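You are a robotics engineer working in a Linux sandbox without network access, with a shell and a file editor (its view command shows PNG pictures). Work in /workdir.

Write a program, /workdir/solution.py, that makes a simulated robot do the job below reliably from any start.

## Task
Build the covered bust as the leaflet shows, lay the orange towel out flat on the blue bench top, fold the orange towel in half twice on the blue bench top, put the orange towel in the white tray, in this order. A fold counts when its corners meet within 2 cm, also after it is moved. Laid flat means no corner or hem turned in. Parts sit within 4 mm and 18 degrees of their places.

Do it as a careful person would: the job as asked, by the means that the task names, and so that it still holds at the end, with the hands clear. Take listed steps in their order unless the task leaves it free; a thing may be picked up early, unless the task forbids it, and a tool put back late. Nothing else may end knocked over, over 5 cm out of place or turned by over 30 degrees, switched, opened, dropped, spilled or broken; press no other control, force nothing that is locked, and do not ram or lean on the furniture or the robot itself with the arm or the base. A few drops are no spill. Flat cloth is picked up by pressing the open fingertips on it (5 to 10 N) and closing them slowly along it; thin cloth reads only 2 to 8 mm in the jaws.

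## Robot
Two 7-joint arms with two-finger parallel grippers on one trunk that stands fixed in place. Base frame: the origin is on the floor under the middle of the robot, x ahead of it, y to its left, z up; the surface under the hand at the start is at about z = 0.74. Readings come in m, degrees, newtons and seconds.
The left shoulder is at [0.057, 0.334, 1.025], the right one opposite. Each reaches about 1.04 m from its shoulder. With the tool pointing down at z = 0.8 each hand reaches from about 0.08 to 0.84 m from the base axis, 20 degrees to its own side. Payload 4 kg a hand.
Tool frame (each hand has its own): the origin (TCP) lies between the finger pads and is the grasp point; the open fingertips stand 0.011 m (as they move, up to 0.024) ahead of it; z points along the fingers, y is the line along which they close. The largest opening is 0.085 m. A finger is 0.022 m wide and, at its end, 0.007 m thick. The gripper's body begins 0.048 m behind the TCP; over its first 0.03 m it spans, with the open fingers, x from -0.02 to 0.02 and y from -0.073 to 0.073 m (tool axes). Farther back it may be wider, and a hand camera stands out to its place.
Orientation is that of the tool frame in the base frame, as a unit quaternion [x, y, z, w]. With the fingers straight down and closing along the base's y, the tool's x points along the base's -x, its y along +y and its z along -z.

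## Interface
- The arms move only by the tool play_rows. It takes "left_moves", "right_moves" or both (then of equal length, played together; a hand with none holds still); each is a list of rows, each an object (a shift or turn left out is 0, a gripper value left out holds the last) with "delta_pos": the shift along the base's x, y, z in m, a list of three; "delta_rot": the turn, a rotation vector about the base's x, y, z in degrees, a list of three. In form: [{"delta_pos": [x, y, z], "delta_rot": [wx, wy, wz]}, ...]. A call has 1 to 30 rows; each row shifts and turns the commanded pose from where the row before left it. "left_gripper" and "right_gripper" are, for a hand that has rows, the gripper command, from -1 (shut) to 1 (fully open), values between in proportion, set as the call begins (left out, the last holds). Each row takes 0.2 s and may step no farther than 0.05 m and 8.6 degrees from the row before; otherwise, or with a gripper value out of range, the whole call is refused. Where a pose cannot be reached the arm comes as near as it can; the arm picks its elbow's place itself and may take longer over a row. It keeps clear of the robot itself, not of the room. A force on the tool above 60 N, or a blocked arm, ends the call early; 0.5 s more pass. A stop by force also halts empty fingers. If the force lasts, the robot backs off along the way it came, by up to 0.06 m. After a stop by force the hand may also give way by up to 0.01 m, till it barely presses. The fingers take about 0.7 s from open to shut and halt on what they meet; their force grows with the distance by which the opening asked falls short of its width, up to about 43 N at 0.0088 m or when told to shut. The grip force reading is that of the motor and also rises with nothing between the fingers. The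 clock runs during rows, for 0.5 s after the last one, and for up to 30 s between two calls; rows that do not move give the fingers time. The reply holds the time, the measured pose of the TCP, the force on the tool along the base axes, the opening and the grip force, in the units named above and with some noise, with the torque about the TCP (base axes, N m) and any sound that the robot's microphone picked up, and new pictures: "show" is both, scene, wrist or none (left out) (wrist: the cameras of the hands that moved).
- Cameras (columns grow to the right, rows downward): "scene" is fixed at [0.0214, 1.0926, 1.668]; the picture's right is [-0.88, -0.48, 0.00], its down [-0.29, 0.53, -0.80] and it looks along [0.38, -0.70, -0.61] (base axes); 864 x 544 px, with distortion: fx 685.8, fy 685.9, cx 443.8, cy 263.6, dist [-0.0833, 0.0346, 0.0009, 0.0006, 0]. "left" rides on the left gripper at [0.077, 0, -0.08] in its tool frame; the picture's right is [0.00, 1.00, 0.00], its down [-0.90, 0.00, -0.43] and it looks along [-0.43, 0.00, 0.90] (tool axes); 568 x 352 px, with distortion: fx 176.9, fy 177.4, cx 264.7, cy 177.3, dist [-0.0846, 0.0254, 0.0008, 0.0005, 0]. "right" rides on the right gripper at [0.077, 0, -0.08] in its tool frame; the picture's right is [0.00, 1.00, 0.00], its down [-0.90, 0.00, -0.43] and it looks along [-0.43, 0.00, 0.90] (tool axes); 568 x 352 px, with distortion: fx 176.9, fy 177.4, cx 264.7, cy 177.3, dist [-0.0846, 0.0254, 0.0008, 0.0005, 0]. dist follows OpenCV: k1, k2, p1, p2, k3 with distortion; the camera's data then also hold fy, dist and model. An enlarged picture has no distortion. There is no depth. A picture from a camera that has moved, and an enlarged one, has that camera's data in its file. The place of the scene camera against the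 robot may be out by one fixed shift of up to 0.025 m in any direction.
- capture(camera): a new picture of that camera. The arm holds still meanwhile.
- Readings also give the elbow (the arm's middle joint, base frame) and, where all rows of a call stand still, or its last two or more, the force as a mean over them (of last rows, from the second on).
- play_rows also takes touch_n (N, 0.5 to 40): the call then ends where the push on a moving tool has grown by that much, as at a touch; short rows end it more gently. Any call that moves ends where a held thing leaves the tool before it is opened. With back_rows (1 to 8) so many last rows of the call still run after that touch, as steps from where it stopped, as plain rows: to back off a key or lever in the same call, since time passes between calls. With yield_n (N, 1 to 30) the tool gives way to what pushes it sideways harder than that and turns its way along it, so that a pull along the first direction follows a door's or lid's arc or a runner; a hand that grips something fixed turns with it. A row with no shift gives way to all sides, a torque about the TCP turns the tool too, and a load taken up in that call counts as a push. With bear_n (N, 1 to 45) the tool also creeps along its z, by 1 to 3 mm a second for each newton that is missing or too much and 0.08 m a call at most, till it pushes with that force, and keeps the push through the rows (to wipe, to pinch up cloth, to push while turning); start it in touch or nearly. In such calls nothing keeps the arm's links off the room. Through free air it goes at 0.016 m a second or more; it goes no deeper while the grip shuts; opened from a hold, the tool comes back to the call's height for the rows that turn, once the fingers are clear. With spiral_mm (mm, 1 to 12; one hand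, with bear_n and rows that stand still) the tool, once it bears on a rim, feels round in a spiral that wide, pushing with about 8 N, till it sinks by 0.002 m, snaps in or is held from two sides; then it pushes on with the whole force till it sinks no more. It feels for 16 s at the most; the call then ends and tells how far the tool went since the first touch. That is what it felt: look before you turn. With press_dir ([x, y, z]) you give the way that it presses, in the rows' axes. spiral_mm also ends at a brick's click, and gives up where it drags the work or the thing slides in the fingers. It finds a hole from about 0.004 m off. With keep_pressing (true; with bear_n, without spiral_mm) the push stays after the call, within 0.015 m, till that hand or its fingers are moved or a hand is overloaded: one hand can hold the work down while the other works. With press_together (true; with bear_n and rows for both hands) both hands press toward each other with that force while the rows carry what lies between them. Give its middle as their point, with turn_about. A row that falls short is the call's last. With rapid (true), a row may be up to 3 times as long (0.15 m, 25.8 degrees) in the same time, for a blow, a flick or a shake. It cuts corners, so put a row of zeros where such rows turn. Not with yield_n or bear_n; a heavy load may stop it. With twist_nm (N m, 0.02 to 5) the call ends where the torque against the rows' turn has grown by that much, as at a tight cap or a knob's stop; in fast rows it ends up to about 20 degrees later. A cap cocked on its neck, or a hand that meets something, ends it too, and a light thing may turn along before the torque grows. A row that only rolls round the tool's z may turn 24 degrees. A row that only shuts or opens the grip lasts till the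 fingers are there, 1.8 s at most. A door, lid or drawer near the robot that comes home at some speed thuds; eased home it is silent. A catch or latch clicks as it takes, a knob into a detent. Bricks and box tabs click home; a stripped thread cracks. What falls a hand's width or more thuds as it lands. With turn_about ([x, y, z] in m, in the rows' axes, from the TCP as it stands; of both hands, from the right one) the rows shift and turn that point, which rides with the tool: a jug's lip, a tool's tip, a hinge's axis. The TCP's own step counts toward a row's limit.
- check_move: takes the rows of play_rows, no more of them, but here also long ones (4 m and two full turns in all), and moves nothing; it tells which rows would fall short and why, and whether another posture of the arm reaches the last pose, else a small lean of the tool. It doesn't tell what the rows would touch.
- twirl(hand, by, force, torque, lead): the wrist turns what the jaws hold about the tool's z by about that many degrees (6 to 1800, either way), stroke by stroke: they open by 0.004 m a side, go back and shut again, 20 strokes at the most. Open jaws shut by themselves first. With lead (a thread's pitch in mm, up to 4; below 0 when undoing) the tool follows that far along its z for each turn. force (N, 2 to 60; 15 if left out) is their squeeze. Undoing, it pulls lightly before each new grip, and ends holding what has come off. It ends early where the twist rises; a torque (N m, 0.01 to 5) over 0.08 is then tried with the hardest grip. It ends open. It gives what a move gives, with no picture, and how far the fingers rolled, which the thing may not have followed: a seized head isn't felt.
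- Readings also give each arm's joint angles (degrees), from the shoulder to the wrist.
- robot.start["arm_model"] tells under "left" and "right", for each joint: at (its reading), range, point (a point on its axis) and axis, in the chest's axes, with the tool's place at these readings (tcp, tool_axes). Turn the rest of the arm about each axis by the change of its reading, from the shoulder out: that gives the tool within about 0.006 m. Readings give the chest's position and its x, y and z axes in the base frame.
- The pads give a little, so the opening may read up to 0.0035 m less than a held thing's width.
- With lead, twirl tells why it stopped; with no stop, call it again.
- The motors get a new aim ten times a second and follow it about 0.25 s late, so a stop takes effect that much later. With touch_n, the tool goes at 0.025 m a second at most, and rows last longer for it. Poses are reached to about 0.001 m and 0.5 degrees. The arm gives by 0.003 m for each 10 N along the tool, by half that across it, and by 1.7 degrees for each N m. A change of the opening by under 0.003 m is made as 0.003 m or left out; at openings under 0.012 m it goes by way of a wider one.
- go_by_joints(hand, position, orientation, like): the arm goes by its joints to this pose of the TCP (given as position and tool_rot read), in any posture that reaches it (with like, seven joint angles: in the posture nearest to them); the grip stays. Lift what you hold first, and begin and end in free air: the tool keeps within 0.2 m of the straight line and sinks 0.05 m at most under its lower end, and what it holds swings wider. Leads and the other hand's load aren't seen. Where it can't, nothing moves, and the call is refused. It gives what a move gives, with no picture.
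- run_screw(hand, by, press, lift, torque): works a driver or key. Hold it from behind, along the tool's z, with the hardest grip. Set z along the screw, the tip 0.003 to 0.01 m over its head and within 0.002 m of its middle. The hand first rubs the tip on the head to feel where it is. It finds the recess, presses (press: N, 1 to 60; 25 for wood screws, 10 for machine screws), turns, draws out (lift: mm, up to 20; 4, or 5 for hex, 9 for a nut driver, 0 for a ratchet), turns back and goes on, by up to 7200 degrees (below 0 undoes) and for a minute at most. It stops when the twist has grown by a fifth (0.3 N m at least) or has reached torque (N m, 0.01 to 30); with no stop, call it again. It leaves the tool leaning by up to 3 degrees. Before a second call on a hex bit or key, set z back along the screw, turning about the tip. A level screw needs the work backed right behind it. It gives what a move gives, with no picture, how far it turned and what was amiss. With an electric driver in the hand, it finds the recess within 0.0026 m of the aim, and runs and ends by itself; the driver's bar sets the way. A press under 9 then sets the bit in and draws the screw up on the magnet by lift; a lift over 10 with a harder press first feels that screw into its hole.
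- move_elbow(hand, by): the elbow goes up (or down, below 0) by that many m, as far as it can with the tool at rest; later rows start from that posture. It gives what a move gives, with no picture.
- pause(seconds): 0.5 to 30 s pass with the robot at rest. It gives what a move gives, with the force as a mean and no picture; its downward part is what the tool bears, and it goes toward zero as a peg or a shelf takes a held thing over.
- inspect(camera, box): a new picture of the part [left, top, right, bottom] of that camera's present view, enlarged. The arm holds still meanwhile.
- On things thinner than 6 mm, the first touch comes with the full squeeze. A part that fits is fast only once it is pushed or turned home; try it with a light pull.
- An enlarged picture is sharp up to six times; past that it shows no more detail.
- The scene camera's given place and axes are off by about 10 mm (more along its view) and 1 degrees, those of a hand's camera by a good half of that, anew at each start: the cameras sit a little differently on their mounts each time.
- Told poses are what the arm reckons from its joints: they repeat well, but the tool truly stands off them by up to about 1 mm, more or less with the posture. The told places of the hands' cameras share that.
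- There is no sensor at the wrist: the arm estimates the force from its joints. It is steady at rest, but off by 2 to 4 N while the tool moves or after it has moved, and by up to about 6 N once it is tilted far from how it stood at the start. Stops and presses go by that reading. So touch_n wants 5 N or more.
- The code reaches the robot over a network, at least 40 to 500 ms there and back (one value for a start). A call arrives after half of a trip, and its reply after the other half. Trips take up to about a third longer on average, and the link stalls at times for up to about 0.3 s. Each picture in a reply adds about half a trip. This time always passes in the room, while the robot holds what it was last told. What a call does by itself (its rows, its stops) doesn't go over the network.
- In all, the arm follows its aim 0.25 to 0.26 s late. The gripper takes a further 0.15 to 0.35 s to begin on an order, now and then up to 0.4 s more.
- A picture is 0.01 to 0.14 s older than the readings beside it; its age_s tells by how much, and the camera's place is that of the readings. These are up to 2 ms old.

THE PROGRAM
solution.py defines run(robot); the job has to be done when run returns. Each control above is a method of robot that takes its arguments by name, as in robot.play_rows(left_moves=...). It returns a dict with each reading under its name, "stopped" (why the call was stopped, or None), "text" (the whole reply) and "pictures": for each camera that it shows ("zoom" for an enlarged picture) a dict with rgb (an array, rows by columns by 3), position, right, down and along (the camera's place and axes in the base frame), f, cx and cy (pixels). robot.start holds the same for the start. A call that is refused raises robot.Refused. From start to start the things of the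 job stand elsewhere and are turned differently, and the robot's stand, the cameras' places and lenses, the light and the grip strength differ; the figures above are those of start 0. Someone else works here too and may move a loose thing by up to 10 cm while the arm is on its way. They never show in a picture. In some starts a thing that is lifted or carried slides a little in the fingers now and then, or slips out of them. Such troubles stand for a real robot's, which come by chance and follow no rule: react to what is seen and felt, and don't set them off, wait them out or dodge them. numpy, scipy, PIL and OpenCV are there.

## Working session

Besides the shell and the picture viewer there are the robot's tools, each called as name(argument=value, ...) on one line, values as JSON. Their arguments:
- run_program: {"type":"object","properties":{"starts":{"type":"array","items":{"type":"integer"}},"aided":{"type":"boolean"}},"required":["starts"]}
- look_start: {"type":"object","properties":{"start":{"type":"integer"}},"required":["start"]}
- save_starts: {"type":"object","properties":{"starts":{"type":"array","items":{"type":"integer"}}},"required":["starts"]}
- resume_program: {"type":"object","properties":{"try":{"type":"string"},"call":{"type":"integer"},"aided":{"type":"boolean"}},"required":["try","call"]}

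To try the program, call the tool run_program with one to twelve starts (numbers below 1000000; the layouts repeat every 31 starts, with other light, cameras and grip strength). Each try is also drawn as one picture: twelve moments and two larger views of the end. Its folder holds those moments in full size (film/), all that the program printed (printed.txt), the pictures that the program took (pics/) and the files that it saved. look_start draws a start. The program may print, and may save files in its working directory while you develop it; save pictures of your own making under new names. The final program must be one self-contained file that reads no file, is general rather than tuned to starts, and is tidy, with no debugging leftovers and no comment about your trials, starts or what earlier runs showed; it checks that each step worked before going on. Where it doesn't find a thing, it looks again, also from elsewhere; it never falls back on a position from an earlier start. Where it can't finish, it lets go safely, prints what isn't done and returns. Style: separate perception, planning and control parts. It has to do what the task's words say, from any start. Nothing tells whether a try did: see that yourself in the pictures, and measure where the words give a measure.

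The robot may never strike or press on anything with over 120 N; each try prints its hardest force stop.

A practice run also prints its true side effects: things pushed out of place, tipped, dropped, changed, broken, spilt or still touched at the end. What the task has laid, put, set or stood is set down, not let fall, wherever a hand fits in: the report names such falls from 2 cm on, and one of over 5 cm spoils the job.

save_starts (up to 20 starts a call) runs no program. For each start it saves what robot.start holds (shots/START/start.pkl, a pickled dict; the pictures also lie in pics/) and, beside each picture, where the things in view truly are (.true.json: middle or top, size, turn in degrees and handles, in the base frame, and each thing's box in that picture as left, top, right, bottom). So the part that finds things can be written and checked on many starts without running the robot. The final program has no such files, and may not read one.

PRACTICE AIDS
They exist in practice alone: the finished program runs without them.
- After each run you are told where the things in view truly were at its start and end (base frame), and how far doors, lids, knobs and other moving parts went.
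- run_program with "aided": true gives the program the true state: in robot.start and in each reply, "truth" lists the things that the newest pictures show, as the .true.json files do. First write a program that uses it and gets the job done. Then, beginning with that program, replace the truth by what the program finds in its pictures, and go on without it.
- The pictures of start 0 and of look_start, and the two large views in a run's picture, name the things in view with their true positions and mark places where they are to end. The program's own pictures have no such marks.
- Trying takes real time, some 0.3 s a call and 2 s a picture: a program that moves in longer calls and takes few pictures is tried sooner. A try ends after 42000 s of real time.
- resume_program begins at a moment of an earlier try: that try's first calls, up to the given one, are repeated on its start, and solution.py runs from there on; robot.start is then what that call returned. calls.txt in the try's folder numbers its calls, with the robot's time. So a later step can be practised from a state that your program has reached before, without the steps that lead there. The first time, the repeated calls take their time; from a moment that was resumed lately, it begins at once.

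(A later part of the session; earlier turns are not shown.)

```bash
cd /workdir && wc -l src/* && cat src/30_cloth*
```

```text
    71 src/00_head.py
   147 src/10_camera.py
   226 src/20_things.py
   118 src/25_bench.py
   215 src/30_cloth.py
   284 src/40_plan.py
   370 src/45_cloth_plan.py
   183 src/50_control.py
    80 src/55_work.py
   264 src/60_bust.py
   346 src/70_towel.py
    26 src/80_run.py
  2330 total
# ======================================================================================
# Perception: the towel
# ======================================================================================

TOWEL_WIDTH, TOWEL_LENGTH = 0.274, 0.375  # the stripes run beside the short hems
STRIPES = np.repeat(np.float32([0, 1, 0, 1, 0]), [12, 18, 13, 18, 12])  # their lightness, each half millimetre across
STRIPES_INSET = 0.0415  # from the hem to the middle of the pair
CURL_SHADE = 0.3  # in the logarithm of the lightness
# hems: the directions of the two edges that leave the tip; striped: which of them has the stripes beside it;
# score: how much it looks like one of the towel's own corners rather than the end of a fold
Corner = namedtuple("Corner", "tip hems striped score")
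Box = namedtuple("Box", "corners axes sides")  # corners: near left, near right, far right, far left


class Cloth:
    """The towel's outline and stripes, as a view from above shows them."""

    def __init__(self, view, near, height=0.002):
        self.view, self.height = view, height
        self.grid = grid = Grid(near[:2] - 0.35, near[:2] + 0.35, 0.001)
        orange, stripes = (grid.draw(view, view.shows(material, 1), height) for material in ("cloth", "stripe"))
        body = cv2.morphologyEx(orange, cv2.MORPH_OPEN, grid.disc(0.008))
        orange &= cv2.dilate(cv2.morphologyEx(body, cv2.MORPH_CLOSE, grid.disc(0.045)), grid.disc(0.01))
        banded = orange | stripes & cv2.morphologyEx(orange, cv2.MORPH_CLOSE, grid.disc(0.09))
        patches = contours_of(cv2.medianBlur(cv2.morphologyEx(banded, cv2.MORPH_CLOSE, disc(5)), 3))
        patch = max(patches, key=cv2.contourArea, default=np.zeros((1, 1, 2), np.int32))
        self.mask = cv2.fillPoly(np.zeros_like(orange), [patch], 1)
        self.stripes = self.mask & stripes
        self.outline = grid.outline(patch)
        self.area = self.mask.sum() * grid.cell ** 2
        self.middle = grid.spots(self.mask).mean(axis=0)
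        in_sight = cv2.erode(grid.draw(view, np.ones(view.rgb.shape[:2], np.uint8), height), disc(9), borderValue=0)
        self.whole = bool(grid.sample(in_sight, self.outline).all())

    def edge(self, index, way, start, end):
        """The outline's points between those distances from one of its points, going that way round."""
        points = self.outline[(index + way * np.arange(int(2 * end / self.grid.cell))) % len(self.outline)]
        far = np.maximum.accumulate(np.linalg.norm(points - points[0], axis=1))
        return points[(far >= min(start, far[-1])) & (far <= end)]

    @cached_property
    def corners(self):
        """The points of the outline, the likest to one of the towel's own corners first."""
        ahead, behind = (np.roll(self.outline, steps, axis=0) for steps in (-18, 18))
        bulge = np.linalg.norm((ahead + behind) / 2 - self.outline, axis=1) * self.grid.sample(self.mask, (ahead + behind) / 2)
        peaks = np.nonzero((bulge > 0.007) & (bulge == maximum_filter1d(bulge, 31, mode="wrap")))[0]
        peaks = peaks[np.diff(peaks, prepend=-9) > 8]
        return sorted(map(self.corner_at, peaks), key=lambda corner: -corner.score)

    def corner_at(self, index):
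        tip = self.outline[index]
        edges = [self.edge(index, way, 0.004, 0.026) for way in (1, -1)]
        hems = np.array([unit(edge[len(edge) // 2:].mean(axis=0) - edge[:len(edge) // 2 + 1].mean(axis=0)) for edge in edges])
        bend = np.degrees(np.arccos(np.clip(hems[0] @ hems[1], -1, 1)))
        blunt = 0.0
        if 30 < bend < 150:
            reach = np.linalg.solve(np.c_[hems[0], -hems[1]], edges[1].mean(axis=0) - edges[0].mean(axis=0))[0]
            blunt = np.linalg.norm(edges[0].mean(axis=0) + reach * hems[0] - tip)

        def striped(along, inside):
            spots = np.array(list(product(np.linspace(*along, 12), np.linspace(*inside, 12))))
            return [self.grid.sample(self.stripes, tip + spots @ order).mean() for order in (hems, hems[::-1])]

        crossing = striped((0.022, 0.05), (0.004, 0.022))
        score = (np.exp(-((bend - 90) / 35) ** 2 - (blunt / 0.008) ** 2) * min(max(crossing) / 0.35 + 0.05, 1)
                 * (1 - min(crossing)) ** 2 * (1 - striped((0.002, 0.018), (0.002, 0.018))[0]) ** 4)
        return Corner(tip, hems, int(np.argmin(crossing)), float(score))

    def hem_from(self, corner, hem):
        """The outline from the corner on for as long as it runs smoothly, and so still is that hem."""
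        index = np.linalg.norm(self.outline - corner.tip, axis=1).argmin()
        points = self.edge(index, 1 - 2 * hem, 0, TOWEL_WIDTH)[::6]
        ways = np.array([heading(b - a) for a, b in zip(points, points[3:])]) - heading(corner.hems[hem])
        kinks = (np.abs(wrap(ways[3:] - ways[:-3])) > 28) | (np.abs(wrap(ways[3:])) > 45)
        return points[:np.argmax(np.r_[kinks, True]) + 4]

    @cached_property
    def box(self):
        """The least rectangle round the outline, with its axes (about along x and y) and its sides along them."""
        middle, _, angle = cv2.minAreaRect(self.outline.astype(np.float32))
        axes = turned(np.eye(2), wrap(angle, 90))
        sides = np.ptp(self.outline @ axes.T, axis=0)
        return Box(middle + np.array([[-1, 1], [-1, -1], [1, -1], [1, 1]]) * sides / 2 @ axes, axes, sides)

    def shortfall(self, side):
        """How far the outline stays inside that side of its box (near, right, far, left), along the side."""
        return cKDTree(self.outline).query(np.linspace(*self.box.corners[[side, (side + 1) % 4]], 25))[0]

    @cached_property
    def tips(self):
        """The points of the outline that are nearest to the corners of its box."""
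        return self.outline[cKDTree(self.outline).query(self.box.corners)[1]]

    def nearest_x(self, y):
        """How near to the robot the outline comes at that y."""
        return self.outline[np.abs(self.outline[:, 1] - y) < 0.008, 0].min(initial=1.0)

    def nearest_inside(self, spot, inset):
        """The point nearest to the spot that lies so far inside the outline."""
        spots = self.grid.spots(cv2.distanceTransform(self.mask, cv2.DIST_L2, 5) * self.grid.cell >= inset)
        return spots[np.linalg.norm(spots - spot, axis=1).argmin()]

    @cached_property
    def quadrilateral(self):
        """The four corners in which the outline's straightened sides meet, and how far the outline is off them."""
        corners = self.box.corners
        for _ in range(3):
            gaps = np.array([distance_to_segment(self.outline, a, b) for a, b in zip(corners, np.roll(corners, -1, axis=0))])
            sides = [self.outline[gaps.argmin(axis=0) == side].astype(np.float32) for side in range(4)]
            if min(map(len, sides)) < 20:
                return corners, np.inf
            lines = [cv2.fitLine(side, cv2.DIST_L1, 0, 1e-4, 1e-4).reshape(2, 2) for side in sides]
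            corners = np.array([a[1] + a[0] * np.linalg.lstsq(np.c_[a[0], -b[0]], b[1] - a[1], rcond=None)[0][0]
                                for a, b in zip(lines[-1:] + lines[:-1], lines)])
        return corners, max(gaps.min(axis=0).max(), cKDTree(self.outline).query(corners)[0].max())

    def near_corners(self):
        """The left and right end of the near side as they would lie if level: where its line meets the hems farther in."""
        left, right = self.quadrilateral[0][:2]
        along = unit(left - right)
        ahead, aside = ((self.outline - right) @ np.c_[turned(along, -90), along]).T
        aside = aside[np.abs(ahead - 0.045) < 0.012]
        return right + np.outer([aside.max(), aside.min()], along)

    def lies_flat(self):
        """Whether the outline is the whole towel's rectangle, with its long side across the bench."""
        corners, off = self.quadrilateral
        sides = np.linalg.norm(corners - np.roll(corners, 1, axis=0), axis=1)
        return self.whole and off < 0.012 and np.abs(sides - [TOWEL_WIDTH, TOWEL_LENGTH] * 2).max() < 0.008

    def lies_open(self):
        """Whether the towel lies across the bench with no more than a hem or a corner turned in."""
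        return self.area > 0.84 * TOWEL_WIDTH * TOWEL_LENGTH and np.abs(self.box.sides - [TOWEL_WIDTH, TOWEL_LENGTH]).max() < 0.05

    def axis_near(self, way):
        return max(np.r_[self.box.axes, -self.box.axes], key=lambda axis: axis @ way)

    def overhang(self, end, side):
        """How far the lower layers stand out from the top layer's corner, toward that striped end and that open side.

        The top layer's stripes run to its corner; where they step aside, they are those of a lower layer.
        """
        axes = np.array([self.axis_near(end), self.axis_near(side)])
        outline = (self.outline - self.middle) @ axes.T
        along, across = outline[:, 0].max() + np.arange(-0.1, 0, 0.0005), np.arange(0, 0.1, 0.001)
        green = self.view.sample(self.middle + np.dstack(np.meshgrid(along, across)) @ axes, self.height)[..., 1]
        match = cv2.matchTemplate(green, STRIPES[None], cv2.TM_CCOEFF)
        course, strength = along[match.argmax(axis=1) + len(STRIPES) // 2], match.max(axis=1)
        steps = np.abs(course[4:] - course[:-4]) > 0.0022
        last = np.argmax(np.r_[steps | (strength[2:-2] < 0.5 * strength[0]), True]) + 2
        corner = np.array([course[max(last - 5, 0)] + STRIPES_INSET, across[last]])
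        return outline[(outline > corner - 0.07).all(axis=1)].max(axis=0, initial=0) - corner

    def span(self, way, aside):
        """How far the outline reaches along that way, on the line that runs so far to the left of its middle."""
        along, across = ((self.outline - self.middle) @ np.c_[way, turned(way, 90)]).T
        along = along[np.abs(across - aside) < 0.018]
        return np.ptp(along) if len(along) else 0.0

    def lies_halved(self):
        """Whether the towel lies across the bench, doubled toward the robot, with the upper corners on the lower ones."""
        ahead, left = self.box.axes
        return (self.whole and abs(self.span(left, 0.04) - TOWEL_LENGTH - 0.003) < 0.011
                and all(abs(self.span(ahead, aside) - TOWEL_WIDTH / 2) < 0.01 for aside in (-0.13, 0, 0.06))
                and all(self.overhang(end, -ahead).max() < 0.0115 for end in (left, -left)))

    def lies_quartered(self, creases):
        """Whether the towel lies folded twice, with its creases on those two sides and its four corners together."""
        side, end = (-self.axis_near(way) for way in creases)
        toward_end = np.sign(turned(side, 90) @ end)
        wider, (beyond_end, beyond_side) = self.span(side, 0.065 * toward_end) - TOWEL_WIDTH / 2, self.overhang(end, side)
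        return (self.whole and all(abs(self.span(end, aside) - TOWEL_LENGTH / 2) < 0.009 for aside in (-0.04, 0.04))
                and abs(self.span(side, -0.06 * toward_end) - TOWEL_WIDTH / 2) < 0.018
                and np.hypot(max(abs(wider), beyond_side), beyond_end) < 0.0115 and self.corner_shade(end, side) < CURL_SHADE)

    def corner_shade(self, end, side):
        """How much darker than the cloth about it the corner between those two sides gets, as it does where it curls."""
        axes = np.array([end, side])
        outline, inward = (self.outline - self.middle) @ axes.T, np.arange(-0.005, 0.06, 0.001)
        corner = outline[(outline > outline.max(axis=0) - 0.07).all(axis=1)].max(axis=0, initial=0)
        spots = self.middle + (corner - np.dstack(np.meshgrid(inward, inward))) @ axes
        red, green, _ = np.log(self.view.sample(spots, self.height) + 3).transpose(2, 0, 1)
        orange = cv2.erode(np.uint8(red - green - self.view.bench_tone[0] > 0.6), disc(5), borderValue=1) > 0
        light = cv2.GaussianBlur(red, (0, 0), 1.0)
        near = light[:38, :38][orange[:38, :38]]
        return np.median(light[orange]) - np.percentile(near, 1) if len(near) else np.inf

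    def corners_lie_low(self, creases, view):
        """Whether a low view over the folded towel's first crease shows its corners neither curled nor raised.

        A raised corner seems farther off from there than from above.
        """
        side, end = (-self.axis_near(way) for way in creases)
        low = Cloth(view, self.middle, self.height)
        near, far = (((outline - view.origin[:2]) @ side)[(outline - self.middle) @ end > 0.04].max(initial=0.1)
                     for outline in (self.outline, low.outline))
        height = (view.origin[2] - BENCH_Z - self.height) * (1 - near / far)
        debug_view(view, low)
        debug(f'corner height {1000 * height:.0f} shade {low.corner_shade(end, side):.2f}')
        return height < 0.008 and low.corner_shade(end, side) < CURL_SHADE

    def still_at(self, view, spot):
        """Whether a later view shows the towel round that spot as this one did."""
        spots = spot + np.array(list(product(np.linspace(-0.035, 0.035, 15), repeat=2)))
        orange, bare = (self.grid.sample(self.grid.draw(view, mask, 0.004), spots)
                        for mask in (view.shows("cloth"), view.shows("bench") & (view.tone[..., 2] > -0.6)))
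        changed = np.where(self.grid.sample(self.mask, spots), bare, orange)
        return changed.mean() < 0.2


def distance_to_segment(points, start, end):
    shares = np.clip((points - start) @ (end - start) / max((end - start) @ (end - start), 1e-12), 0, 1)
    return np.linalg.norm(points - start - shares[:, None] * (end - start), axis=1)
```

```bash
cd /workdir && cat src/70_towel* && cat src/45_cloth_plan*
```

```text
# ======================================================================================
# Job: the towel
# ======================================================================================

STEPS = 200


class Towel:
    """Lays the towel out flat, folds it twice and puts it in the tray."""

    def __init__(self, place):
        self.place, self.arms = place, place.arms
        edge = self.view_from_above(np.array([place.plan.rough_front() + 0.04, 0.05]))
        self.site = find_site(place.plan.front_edge(edge), place.obstacles())
        self.near = np.array([self.site.front + 0.22, self.site.middle])
        self.creases = None  # once the towel is folded twice: the ways from its middle to the first and the second crease
        self.held_side, self.dragged, self.missed, self.misses = None, set(), [], 0
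        self.lays = []  # for each lay since the last one by a corner: whether it left the towel open
        debug(f'site {self.site[:2]}')

    def fold_and_stow(self):
        """Look, and make the move that the towel is ready for. Where a fold has gone wrong, it is laid out anew."""
        for step in range(STEPS):
            if step % 10 == 0:
                self.find_tray()
            cloth = self.see()
            if self.creases is not None and cloth.lies_quartered(self.creases):
                debug('QUARTERED')
                if not self.place.plan.tray_holds(cloth.outline):
                    self.stow(cloth)
                elif cloth.corners_lie_low(self.creases, self.view_from_aside(cloth.middle - 0.06 * self.creases[0])):
                    return
                else:
                    self.spread(cloth)
            elif not (cloth.lies_flat() and self.fold(cloth)):
                self.spread(cloth)
        raise Trouble("the towel did not come to lie as it should")

    def view_from_above(self, spot, distance=0.45, hand=None):
        """A view straight down on the spot. Unless the hand for it is given, the other one goes out of the way."""
        arms, target, paths = self.arms, at_height(spot, 0), {}
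        movers, hand = [hand] if hand else SIDE, hand or ("left" if spot[1] > 0 else "right")
        outward = unit((target - SHOULDER[hand])[:2])
        goals = [viewpoint(target, np.r_[SIDE[hand] * 180, [10, 0] + lean * outward], distance, 10) for lean in range(0, 45, 5)]
        goal = next((goal for goal in goals if reachable(hand, *goal)), goals[-1])
        for mover in movers:
            position, attitude = arms.waypoint(mover)
            paths[mover] = [leaned_to_reach(mover, np.r_[position[:2], max(position[2], 1.0)], attitude),
                            goal if mover == hand else HOME[mover]]
        arms.follow(paths, opening=FULL_OPENING, rest=1)
        return arms.look(hand, target, 0.48 * distance)

    def view_from_aside(self, spot):
        self.arms.go("right", *low_viewpoint(spot), rest=1)
        return self.arms.look("right", at_height(spot, 0), 0.14)

    def see(self):
        """The towel as it lies now."""
        height = 0.002 + 0.005 * (self.creases is not None) + 0.004 * self.place.plan.tray_holds(self.near)
        for distance in (0.45, 0.45, 0.55, 0.45):
            view = self.view_from_above(self.near, distance)
            cloth = Cloth(view, self.near, height)
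            debug_view(view, cloth)
            if cloth.area > 0.006:
                self.near = (cloth.outline.min(axis=0) + cloth.outline.max(axis=0)) / 2
                if cloth.whole:
                    return cloth
            else:
                self.place.survey()
                if self.place.plan.towel.any():
                    self.near = np.median(self.place.plan.grid.spots(self.place.plan.towel), axis=0)
        if cloth.area <= 0.006:
            raise Trouble("the towel was not found")
        return cloth

    def holding(self, hands):
        return all(0.0008 < self.arms.width(hand) < 0.02 for hand in hands)

    def come_down(self, cloth, holds):
        """Bring the open fingers to the cloth. False, with the hands still clear, if it has been moved meanwhile."""
        arms, paths = self.arms, approaches(holds)
        hand, (pinch, _) = next(iter(holds.items()))
        arms.make_way(paths)
        if not arms.follow({hand: path[:2] for hand, path in paths.items()}, opening=pinch.opening, rest=1):
            debug('hover short')
            arms.go_home()
            return False
        if not cloth.still_at(arms.look(hand, at_height(pinch.spot, 0), 0.06), pinch.spot):
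            debug('towel moved')
            return False
        return arms.follow({hand: path[2:] for hand, path in paths.items()}, step=0.014)

    def take(self, cloth, holds, most=0.02):
        """Pinch the towel. False, with the hands clear again, if they caught too little of it, or more than the most."""
        arms, pinches = self.arms, {hand: pinch for hand, (pinch, _) in holds.items()}
        if not self.come_down(cloth, holds):
            self.missed += [pinch.spot for pinch in pinches.values()]
            return False
        arms.pinch(pinches, min(8 + self.misses, 10))
        debug(f'pinched {[(hand, holds[hand][1][1], round(1000 * arms.width(hand), 1)) for hand in holds]}')
        least = 0.00205 if len(holds) == 1 and self.misses < 2 else 0.00175
        failed = [pinch.spot for hand, pinch in pinches.items() if not least < arms.width(hand) < most]
        self.misses = self.misses + 1 if failed else 0
        if failed:
            self.missed += failed
            arms.unpinch(holds, next(iter(pinches.values())).opening)
        return not failed

    def worth_trying(self, pinch, tries=1):
        apart = 0.012 * np.clip(self.misses, 1, 4)
        return on_the_bench(pinch, self.site) and sum(np.linalg.norm(pinch.spot - spot) < apart for spot in self.missed[-6:]) < tries

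    def take_by_faces(self, slant, thickness):
        """Scoop up the overhanging towel and close the right hand on it. False, with the hand clear, if it caught too little."""
        arms, path = self.arms, edge_approach(slant)
        if arms.follow({"right": path[:3]}, opening=EDGE_OPENING):
            arms.follow({"right": path[3:]}, step=0.012, touch_n=8)
        debug(f'under {1000 * (arms.position("right") - path[-1][0])}')
        if np.linalg.norm(arms.position("right") - path[-1][0]) < 0.006:
            for offset, height, opening in (([0.003, 0.005], -0.013, 0.043), ([0.001, 0.003], -0.006, 0.027),
                                            ([0, 0], 0, 0.012), ([0, 0], 0.002, 0)):
                arms.go("right", *pad_at(slant._replace(spot=slant.spot + offset), height, opening), step=0.008, opening=opening,
                        rest=1 if opening else 3)
            debug(f'by faces {1000 * arms.width("right"):.1f}')
            debug_shot('faces', 'right')
            if arms.width("right") > thickness:
                return True
            arms.go("right", *path[-1], step=0.008, opening=EDGE_OPENING, rest=3)
        if arms.position("right")[2] < BENCH_Z + 0.1:
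            arms.follow({"right": path[-2::-1]}, step=0.02)
        return False

    def slip_out(self, slant):
        """Open the right hand a little and draw its lower finger out from between the towel's layers."""
        opening = 0.012
        self.arms.go("right", *pad_at(slant, 0.015, opening), step=0.005, opening=opening, rest=2)
        self.arms.follow({"right": [pad_at(backed_off(slant, back), height, opening)
                                    for back, height in ((0.025, 0.019), (0.036, 0.035), (0.04, 0.085))]}, step=0.008)

    def let_go(self, hands, outward=(0, 0), stroke=0.012):
        """Open so that the inner fingers stay, stroke the pinched fold outward as far as there is room, and rise."""
        arms, opening, outward = self.arms, 0.024, np.array(outward)
        starts = {hand: arms.waypoint(hand) for hand in hands}
        stroke = next((length for length in np.arange(stroke, 0, -0.004) if all(
            clearance(shifted(start, length * outward), hand_balls(opening), self.site.columns) > 0.005 for start in starts.values())), 0)
        arms.follow({hand: [shifted(start, min(opening / 2, stroke) * outward)] for hand, start in starts.items()},
                    step=0.008, opening=opening, rest=2)
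        arms.follow({hand: [leaned_to_reach(hand, *raised(shifted(start, stroke * outward), by)) for by in (0, 0.06)]
                     for hand, start in starts.items()}, step=0.009)

    def laid_anew(self, near, held_side=None):
        self.near, self.held_side, self.dragged, self.missed = near, held_side, set(), []

    def trail(self, hand, middle):
        """Hang the towel from the hand and lay it across the bench. The other hand goes out of the way first."""
        arms = self.arms
        paths = {hand: trailing_path(hand, arms.waypoint(hand), middle, self.site)}
        arms.make_way(paths)
        done = arms.follow(paths, step=0.022, turn=6)
        debug(f'trailed {hand} {done} {arms.width(hand)}')
        self.laid_anew(arms.position(hand)[:2] - [0, SIDE[hand] * 0.2 * done])
        self.let_go([hand], (0, SIDE[hand]), STROKE)

    def give_up_hold(self):
        """Lay down whatever the hands still hold."""
        holder = max(SIDE, key=lambda hand: self.holding([hand]))
        debug(f'give up {[self.arms.width(hand) for hand in SIDE]}')
        if self.holding([holder]):
            self.arms.grip(SIDE.keys() - {holder}, PINCH_OPENING, rest=3)
            self.trail(holder, self.arms.position(holder)[:2])

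    def stretch(self):
        """Draw the hands apart until the cloth between them is taut. Returns the span just short of that."""
        arms, step = self.arms, 0.008
        arms.grip(SIDE, 0, rest=3)
        slack = arms.tension()
        while self.holding(SIDE):
            span = np.linalg.norm(arms.position("left") - arms.position("right"))
            if span > 1.04 * TOWEL_LENGTH or arms.tension() - slack > 5:
                debug(f'stretched {span:.3f}')
                return span - step
            arms.follow({hand: [shifted(arms.waypoint(hand), [0, side * step / 2])] for hand, side in SIDE.items()}, rest=2)
        return np.inf

    def lay(self, span, inward, short):
        """Lay the sheet that hangs between the hands, with its long side across the bench."""
        arms, site = self.arms, self.site
        paths, outward, held_side = forward_paths(site, span, arms.yaw), (1, 0), 2
        for sideways, way in sideways_paths(site, span, arms.yaw, inward) if short and span < 0.8 * TOWEL_LENGTH else ():
            if arms.can_follow(sideways):
                paths, outward, held_side = sideways, (0, way), 2 + way
                break
        arms.follow(paths, step=0.022, turn=6)
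        down = all(arms.position(hand)[2] < BENCH_Z + 0.07 and arms.position(hand)[0] > site.front for hand in SIDE)
        debug(f'laid inward {inward} outward {outward} {down}')
        if down:
            self.let_go(SIDE, outward, STROKE)
            self.laid_anew(np.array([site.front + 0.18, site.middle]), held_side)
        return down

    def lay_by_hem(self, cloth, pinches, short):
        """Take the towel at both ends of a hem and lay it. False if the arms cannot do that."""
        arms = self.arms
        for holds, paths in islice(two_hand_holds(pinches, self.site), 20):
            if arms.can_follow({hand: path[::3] + paths[hand] for hand, path in approaches(holds).items()}):
                break
        else:
            return False
        if self.take(cloth, holds):
            span = self.stretch() if arms.follow(paths, step=0.025, turn=6) else np.inf
            pinch, (_, attitude) = holds["left"]
            if not (span < TOWEL_LENGTH and self.lay(span, turned(pinch.inward, arms.yaw["left"] - attitude[0]), short)):
                self.give_up_hold()
        return True

    def lay_by_corner(self, cloth):
        """Hang the towel from one hand and lay it, so that its corners come to show."""
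        pinches = [(worth, pinch) for worth, pinch in lone_pinches(cloth, 0.012 * np.clip(self.misses - 1, 0, 3)) if self.worth_trying(pinch)]
        for holds in one_hand_holds(pinches, self.site)[:12]:
            if self.arms.can_follow(approaches(holds)):
                if self.take(cloth, holds):
                    self.trail(*holds, cloth.middle)
                return

    def smooth(self, cloth):
        """Drag the open towel so that a hem or corner that lies under it rolls out. False if no such drag is left."""
        side, drags = smoothing_drag(cloth, self.site, self.held_side, self.dragged) or (None, None)
        if side is None or len(self.dragged) >= 2:
            return False
        holds = {hand: (Pinch(start[0][:2], opening=0.012), start) for hand, (start, _) in drags.items()}
        self.dragged.add(side)
        if self.come_down(cloth, holds):
            self.arms.drag({hand: (shift, 0) for hand, (_, shift) in drags.items()}, 0.012, 5)
            debug(f'dragged from side {side} {[1000 * shift for _, shift in drags.values()]}')
        return True

    def spread(self, cloth):
        """One move toward a flat towel: tidy it if it lies open, else lay it by a hem whose ends show, or by a corner."""
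        if cloth.lies_open() and cloth.quadrilateral[1] < 0.018 and self.smooth(cloth):
            return
        self.lays.append(cloth.lies_open())
        stuck = self.lays[-4:] == 4 * self.lays[-1:] or self.misses > 2
        pairs = [pair for pair in (long_side_pinches if cloth.lies_open() else hem_pinches)(cloth)
                 if pair[0] > 0.15 and all(map(self.worth_trying, pair[1]))]
        pairs.sort(key=lambda pair: 0.5 * (pair[1][0].spot[0] + pair[1][1].spot[0]) - pair[0])
        debug(f'pairs {[(round(float(odds), 2), np.round(1000 * np.r_[p[0].spot, p[1].spot]).astype(int).tolist(), int(s)) for odds, p, s in pairs[:2]]}')
        if stuck or not any(self.lay_by_hem(cloth, *pair[1:]) for pair in pairs):
            self.lay_by_corner(cloth)
            self.lays = []
        self.creases = None

    def fold(self, cloth):
        """One try at both folds. False if the towel lies where the hands cannot make them."""
        arms, site = self.arms, folding_site(self.site, self.place.plan.tray)
        holds, paths = first_fold(cloth, site)
        if not (workable({hand: path[2:] for hand, path in approaches(holds).items()}, site.columns, PINCH_OPENING)
                and all(self.worth_trying(pinch, 2) for pinch, _ in holds.values())):
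            debug('fold not workable')
            return False
        debug('FOLD 1')
        arms.go_home()
        if not self.take(cloth, holds, most=FOUR_LAYERS):
            return True
        debug_shot('F1pinch', *SIDE)
        debug_lift(paths)
        if not (arms.follow({hand: path[:3] for hand, path in paths.items()}, step=0.02, turn=6, rest=2)
                and arms.follow({hand: path[3:] for hand, path in paths.items()}, step=0.015)):
            self.give_up_hold()
< truncated lines 269-462 >
...[cloth.outline[np.linalg.norm(cloth.outline - points[end], axis=1).argmin()] for end in ends]
        yield (1 - 8 * (gaps[0] + gaps[-1]),
               [Pinch(tip + way * PINCH_INSET * along + PINCH_DEPTH * inward, inward) for tip, way in zip(tips, (1, -1))], False)


def gap_between(waypoints):
    """The least gap between the two hands."""
    balls = hand_balls(PINCH_OPENING)
    left, right = (position + tool_rotation(attitude).apply(balls[:, :3]) for position, attitude in waypoints)
    return (np.linalg.norm(left[:, None] - right, axis=2) - balls[:, 3] - balls[:, 3:]).min()


def hoisting_paths(holds, site):
    """Paths that take two pinches up and side by side, with the pads facing the robot."""
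    left, right = (holds[hand][0].spot for hand in SIDE)
    span, swing = np.linalg.norm(left - right), wrap(90 - heading(left - right))
    start, end = (left + right) / 2, np.array([site.front + 0.1, site.middle])
    paths = {hand: [] for hand in SIDE}
    for (hand, side), share in product(SIDE.items(), np.linspace(0, 1, 5)):
        pinch, (_, attitude) = holds[hand]
        turn = swing + wrap(-heading(pinch.inward) - swing, 180)
        spot = start + share * (end - start) + side * span / 2 * direction(90 - (1 - share) * swing)
        paths[hand].append(hand_over(hand, spot, 0.08 + 0.24 * share, attitude[0] + share * turn, site, (1 - share) * attitude[1:]))
    return paths


def two_hand_holds(pinches, site):
    """Holds of two pinches and the hoisting paths on from them, the handiest first."""
    options = []
    for order in (pinches, pinches[::-1]):
        crossing = abs(wrap(heading(order[0].spot - order[1].spot) - 90))
        for ways in product(*(pinch_waypoints(hand, pinch, site) for hand, pinch in zip(SIDE, order))):
            gap = gap_between([waypoint for _, waypoint in ways])
            if crossing < 115 and gap > 0.012:
                holds = {hand: (pinch, waypoint) for hand, pinch, (_, waypoint) in zip(SIDE, order, ways)}
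                options.append((sum(cost for cost, _ in ways) + crossing / 30 - 50 * min(gap, 0.06), holds))
    for _, holds in sorted(options, key=lambda option: option[0]):
        paths = hoisting_paths(holds, site)
        if workable(paths, site.columns, PINCH_OPENING) and min(map(gap_between, zip(*paths.values()))) > 0.012:
            yield holds, paths


def paths_across_front(site, span, yaws, course, skew=0.0):
    """Paths of the two hands side by side through a course of (distance from the front edge, height)."""
    return {hand: [hand_over(hand, [site.front + ahead, site.middle] + side * span / 2 * direction(90 + skew),
                             height, yaws[hand] + skew, site) for ahead, height in course] for hand, side in SIDE.items()}


def forward_paths(site, span, yaws):
    """Paths that lay a hanging sheet by drawing it up over the bench's front edge."""
    beyond = site.columns[np.abs(site.columns[:, 1] - site.middle) < span / 2 + 0.02]
    end = min(HEM_MARGIN + TOWEL_WIDTH - PINCH_DEPTH, beyond[:, 0].min(initial=2.0) - site.front - 0.04)
    for back, aside in product((0, 0.015), (0, 0.015, 0.03)):
        course = [(-0.045, 0.28), (-0.045, 0.09), (0.035, 0.04), (0.14, 0.03), (end - back - 0.03, 0.02), (end - back, 0.005)]
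        paths = paths_across_front(site._replace(middle=site.middle - aside), span, yaws, course)
        if workable(paths, site.columns, PINCH_OPENING):
            break
    return paths


def sideways_paths(site, span, yaws, inward):
    """Paths (and their way along y) that swing a hanging sheet round and lay it across the bench, the best first."""
    x = site.front + HEM_MARGIN + PINCH_INSET + max(span, 0.2) / 2
    course = [(0.5, -0.08, 0.37), (0.9, -0.17, 0.37), (1, -0.18, 0.33), (1, -0.11, 0.27), (1, 0, 0.16), (1, 0.12, 0.03), (1, 0.165, 0.005)]
    options = sorted(product((90, -90, 65, -65), (1, -1), (15, 30, 40)),
                     key=lambda option: option[2] - abs(option[0]) + option[1] * (20 * turned(inward, option[0])[1] - 3))
    for swing, way, lean in options:
        paths = {hand: [hand_over(hand, [x, site.middle + way * ahead] + side * span / 2 * direction(90 + share * swing),
                                  height, yaws[hand] + share * swing, site, (0, -side * share * lean))
                        for share, ahead, height in course] for hand, side in SIDE.items()}
        if workable(paths, site.columns, PINCH_OPENING):
            yield paths, way


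def trailing_path(hand, start, middle, site):
    """The path that hangs the towel from one pinch and then lays it across the bench toward the hand's own side."""
    yaw, x = SIDE[hand] * 180, site.front + 0.14
    end = site.middle + (0.27 if hand == "left" else -0.16)
    above = [(middle + start[0][:2]) / 2, (middle + [x, site.middle]) / 2]
    return [raised(start, 0.1), hand_over(hand, above[0], 0.22, (2 * start[1][0] + yaw) / 3, site),
            hand_over(hand, above[1], 0.4, (start[1][0] + 2 * yaw) / 3, site),
            *(hand_over(hand, np.array([x, end - SIDE[hand] * back]), height, yaw, site)
              for back, height in ((0.43, 0.45), (0.42, 0.4), (0.35, 0.32), (0.2, 0.16), (0.07, 0.03), (0, 0.005)))]


def lone_pinches(cloth, deeper):
    """Pinches (worth, pinch) by which to hang the towel from one hand; those at its own corners are worth most."""
    pinches = [(corner.score, corner_pinch(corner)) for corner in cloth.corners]
    for point in cloth.outline[::40]:
        inward = unit(cloth.middle - point)
        pinches.append((np.linalg.norm(cloth.middle - point) - 0.3, Pinch(point + PINCH_DEPTH * inward, inward)))
    return [(worth, Pinch(spot + 1.3 * deeper * inward, inward, opening + deeper)) for worth, (spot, inward, opening) in pinches]


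def one_hand_holds(pinches, site):
    """Holds of one hand for those pinches, the best first."""
    options = []
    for (worth, pinch), hand in product(pinches, SIDE):
        for cost, waypoint in pinch_waypoints(hand, pinch, site):
            trails = SIDE[hand] * turned(pinch.inward, SIDE[hand] * 180 - waypoint[1][0])[1] < 0
            options.append((cost - 10 * worth - 2 * trails, {hand: (pinch, waypoint)}))
    return [holds for _, holds in sorted(options, key=lambda option: option[0])]


def smoothing_drag(cloth, site, suspect, tried):
    """A drag of the open towel away from its worst side, which unrolls what is turned under there; or None.

    Returns that side and, for each hand, the waypoint at which it presses and its shift. The suspect side goes first.
    """
    corners, axes, sides = cloth.box
    lacking = np.maximum([TOWEL_WIDTH, TOWEL_LENGTH] - sides, 0)
    missing = {side: cloth.shortfall(side).max() + lacking[side % 2] for side in {0, 1, 2, 3} - tried}
    for side in sorted(missing, key=lambda side: 0.003 * (side % 2) - 0.008 * (side == suspect) - missing[side]):
        way, leading = axes[side % 2] * (1 if side < 2 else -1), corners[[side - 2, side - 1]]
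        aims = dict(zip(SIDE, leading[np.argsort(-leading[:, 1])]))
        if side % 2:
            aims = {"left" if way[1] > 0 else "right": leading.mean(axis=0)}
        for length in np.arange(np.clip(2 * missing[side], 0.035, 0.07), 0.02, -0.01) if missing[side] > 0.008 else ():
            drags = {}
            for hand, aim in aims.items():
                aim = aim + [max(site.front + 0.017 - aim[0] - length * way[0], 0), 0]
                waypoint = hand_over(hand, cloth.nearest_inside(aim, 0.014), 0, SIDE[hand] * 90, site)
                drags[hand] = waypoint, length * way + 0.004 * SIDE[hand] * axes[1]
            if workable({hand: [start, shifted(start, by)] for hand, (start, by) in drags.items()}, site.columns, 0.012, 0.008):
                return side, drags
    return None


# ======================================================================================
# Planning: the folds and the way into the tray
# ======================================================================================
# Several layers are taken together by their faces, with a nearly level hand, where they overhang the bench's edge.

OVERHANG = 0.024  # more than this droops
EDGE_OPENING = 0.06
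LEVEL_Y = -0.063  # where the right hand can point straight ahead, with its wrist between the shoulder and the mast
TWO_LAYERS, FOUR_LAYERS = 0.0019, 0.0036  # the least that they read in the jaws
# spot: of the fingertips; bearing: where the fingers point; roll: of the hand about that; lean: from the vertical
Slant = namedtuple("Slant", "spot bearing roll lean")


def pad_at(slant, height, opening=0.0):
    """The right hand's waypoint that has the tip of its lower finger at that height.

    The hand is steeper where its wrist would come near the mast or the shoulder, and pitched forward where the arm is too short.
    """
    reach = np.interp(opening, [0, 0.02, 0.04, 0.06, 0.085], [SHUT_FINGERTIP, 0.0232, 0.0215, 0.018, 0.011])
    lean, pitch = slant.lean, 0
    for _ in range(40):
        attitude = np.r_[slant.bearing + slant.roll, lean * direction(slant.bearing) + [pitch, 0]]
        _, across, along = tool_rotation(attitude).as_matrix().T
        position = at_height(slant.spot, height) - reach * along + np.sign(across[2]) * across * opening / 2
        wrist = shoulder_to_wrist("right", position, attitude)
        lean -= np.linalg.norm((SHOULDER["right"] + wrist)[:2] - MAST) < 0.105 or np.linalg.norm(wrist) < 0.262
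        pitch += np.linalg.norm(wrist) > 0.7
    return position, attitude


def backed_off(slant, by):
    return slant._replace(spot=slant.spot - by * direction(slant.bearing))


def edge_approach(slant):
    """The open right hand's path from above, down in front of the overhanging cloth and in under it."""
    upright = at_height([slant.spot[0] + 0.04, -0.12], 0.25), np.array([-90.0, 0, 0])
    return [upright] + [pad_at(slant._replace(spot=slant.spot + [-back, 0.005]), height, EDGE_OPENING)
                        for back, height in ((0.02, 0.14), (0.035, 0.012), (0.018, -0.026), (-0.004, -0.026))]


def folding_site(site, tray):
    """The site moved left, to where the level right hand is clear of its own shoulder and of the tray."""
    return site._replace(middle=max(0.04, -1.0 if tray is None else tray[1] + 0.35))


def first_fold(cloth, site):
    """The holds at the ends of the towel's middle line, and the paths that hang both halves and draw them onto the bench.

    They end askew, with only the near left corner beyond the bench's edge.
    """
    corners, _ = cloth.quadrilateral
    ends = {"left": corners[[0, 3]].mean(axis=0), "right": corners[[1, 2]].mean(axis=0)}
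    along, inset, skew = unit(ends["left"] - ends["right"]), 0.0105, 7
    span, yaws = np.linalg.norm(ends["left"] - ends["right"]) - 2 * inset, {hand: 90 * side for hand, side in SIDE.items()}
    hang = paths_across_front(site, span, yaws, [(-0.045, 0.16), (-0.045, 0.05), (0.02, 0.025)])
    lay = paths_across_front(site, span, yaws, [(0.111 - OVERHANG, 0.02), (0.136 - OVERHANG, 0.008)], skew)
    holds, paths = {}, {}
    for hand, side in SIDE.items():
        spot = ends[hand] - side * inset * along + 0.002 * turned(along, 90)  # the upper half lies inside the bend
        holds[hand] = Pinch(spot, opening=0.04), hand_over(hand, spot, 0, heading(along) - 90 + yaws[hand], site)
        paths[hand] = [raised(holds[hand][1], 0.16), *hang[hand], *lay[hand]]
    return holds, paths


def second_fold(strip, held, site):
    """The right hand's slants at the start and end of the turn of the strip's left half, and both hands' paths.

    The left hand is at the held waypoint, on the first crease; the right takes the open corner. Each turns half round.
    """
    left_end, right_end = strip.near_corners()
    along = unit(left_end - right_end)
    ahead = turned(along, -90)

    def mirrored(spot):
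        return spot - (2 * spot - left_end - right_end) @ along * along

    start = Slant(np.array([site.front - 0.013, left_end[1] - 0.008]), 30, 90, 72)
    end = Slant(mirrored(start.spot) - 0.01 * along + 0.002 * ahead, 2 * heading(ahead) - start.bearing, -90, 75)
    crease = held[0][:2] + SHUT_FINGERTIP * tool_rotation(held[1]).apply(UP)[:2]
    paths = {hand: [] for hand in SIDE}
    # share of the way, share of the turn, height, and how far the left hand leans toward its camera
    for share, turn, height, pitch in ((0.08, 0.12, 0.031, 5), (0.25, 0.32, 0.074, 15), (0.45, 0.5, 0.09, 23), (0.6, 0.65, 0.068, 25),
                                       (0.75, 0.79, 0.045, 25), (0.92, 0.95, 0.02, 14), (1, 1, 0.01, 8)):
        slant = Slant(*(first + share * (last - first) for first, last in zip(start, end)))
        paths["right"].append(pad_at(slant._replace(roll=90 - 180 * turn), height + 0.003))
        spot = crease + share * (mirrored(crease) - crease) - (0.002 * share + 0.005 * np.sin(np.pi * share)) * ahead
        yaw = held[1][0] + 178 * turn
        paths["left"].append(hand_over("left", spot, height + 0.006, yaw, site, pitch * direction(yaw)))
    return start, end, paths


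def slide_to(packet, goal, turn, site):
    """The right hand's press on the middle of the folded towel, and its shift and turn from there."""
    middle = packet.box.corners.mean(axis=0)
    return hand_over("right", middle, -0.002, -90 - turn, site), goal - middle, turn


def slide_to_edge(packet, crease, site):
    """The next slide toward having the folded towel's second crease overhang the bench's edge; None if it does.

    The towel is turned well inside the edge.
    """
    middle, turn = packet.box.corners.mean(axis=0), wrap(180 - heading(packet.axis_near(crease)))
    if 0.02 < site.front - packet.nearest_x(middle[1]) < 0.04 and abs(middle[1] - LEVEL_Y) < 0.015 and abs(turn) < 10:
        return None
    ahead = 0.13 if abs(turn) > 12 else TOWEL_LENGTH / 4 - OVERHANG - 0.004
    return slide_to(packet, np.array([site.front + ahead, LEVEL_Y]), turn, site)


def low_viewpoint(spot):
    """The right hand's waypoint for a low view of the spot, toward the robot's left."""
    return viewpoint(at_height(spot, 0), [-270, 0, 45], 0.3, 12)


def stowing(packet, tray, site):
    """The right hand's slant where it takes the folded towel by its crease, and its path from there into the tray.

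    The towel is hung up, turned half round, let down in front of the bench, and drawn up over its edge and the tray's near rim.
    """
    start = Slant(np.array([site.front - 0.011, packet.tips[:2, 1].mean()]), heading(packet.box.axes[0]), -90, 72)
    end, edge = Slant(tray[:2], tray[2], -270, 0), (site.front - tray[0]) / direction(tray[2])[0]
    rise = [pad_at(start._replace(spot=start.spot + [ahead, 0], lean=lean), height)
            for ahead, lean, height in ((0.008, 55, 0.06), (0.03, 25, 0.14), (0.01, 0, 0.215))]
    lay = [pad_at(backed_off(end, -ahead), height) for ahead, height in
           ((edge - 0.05, 0.215), (edge - 0.045, 0.085), (-0.08, 0.07), (0.03, 0.033), (0.062, 0.02))]
    return start, rise + lay
```

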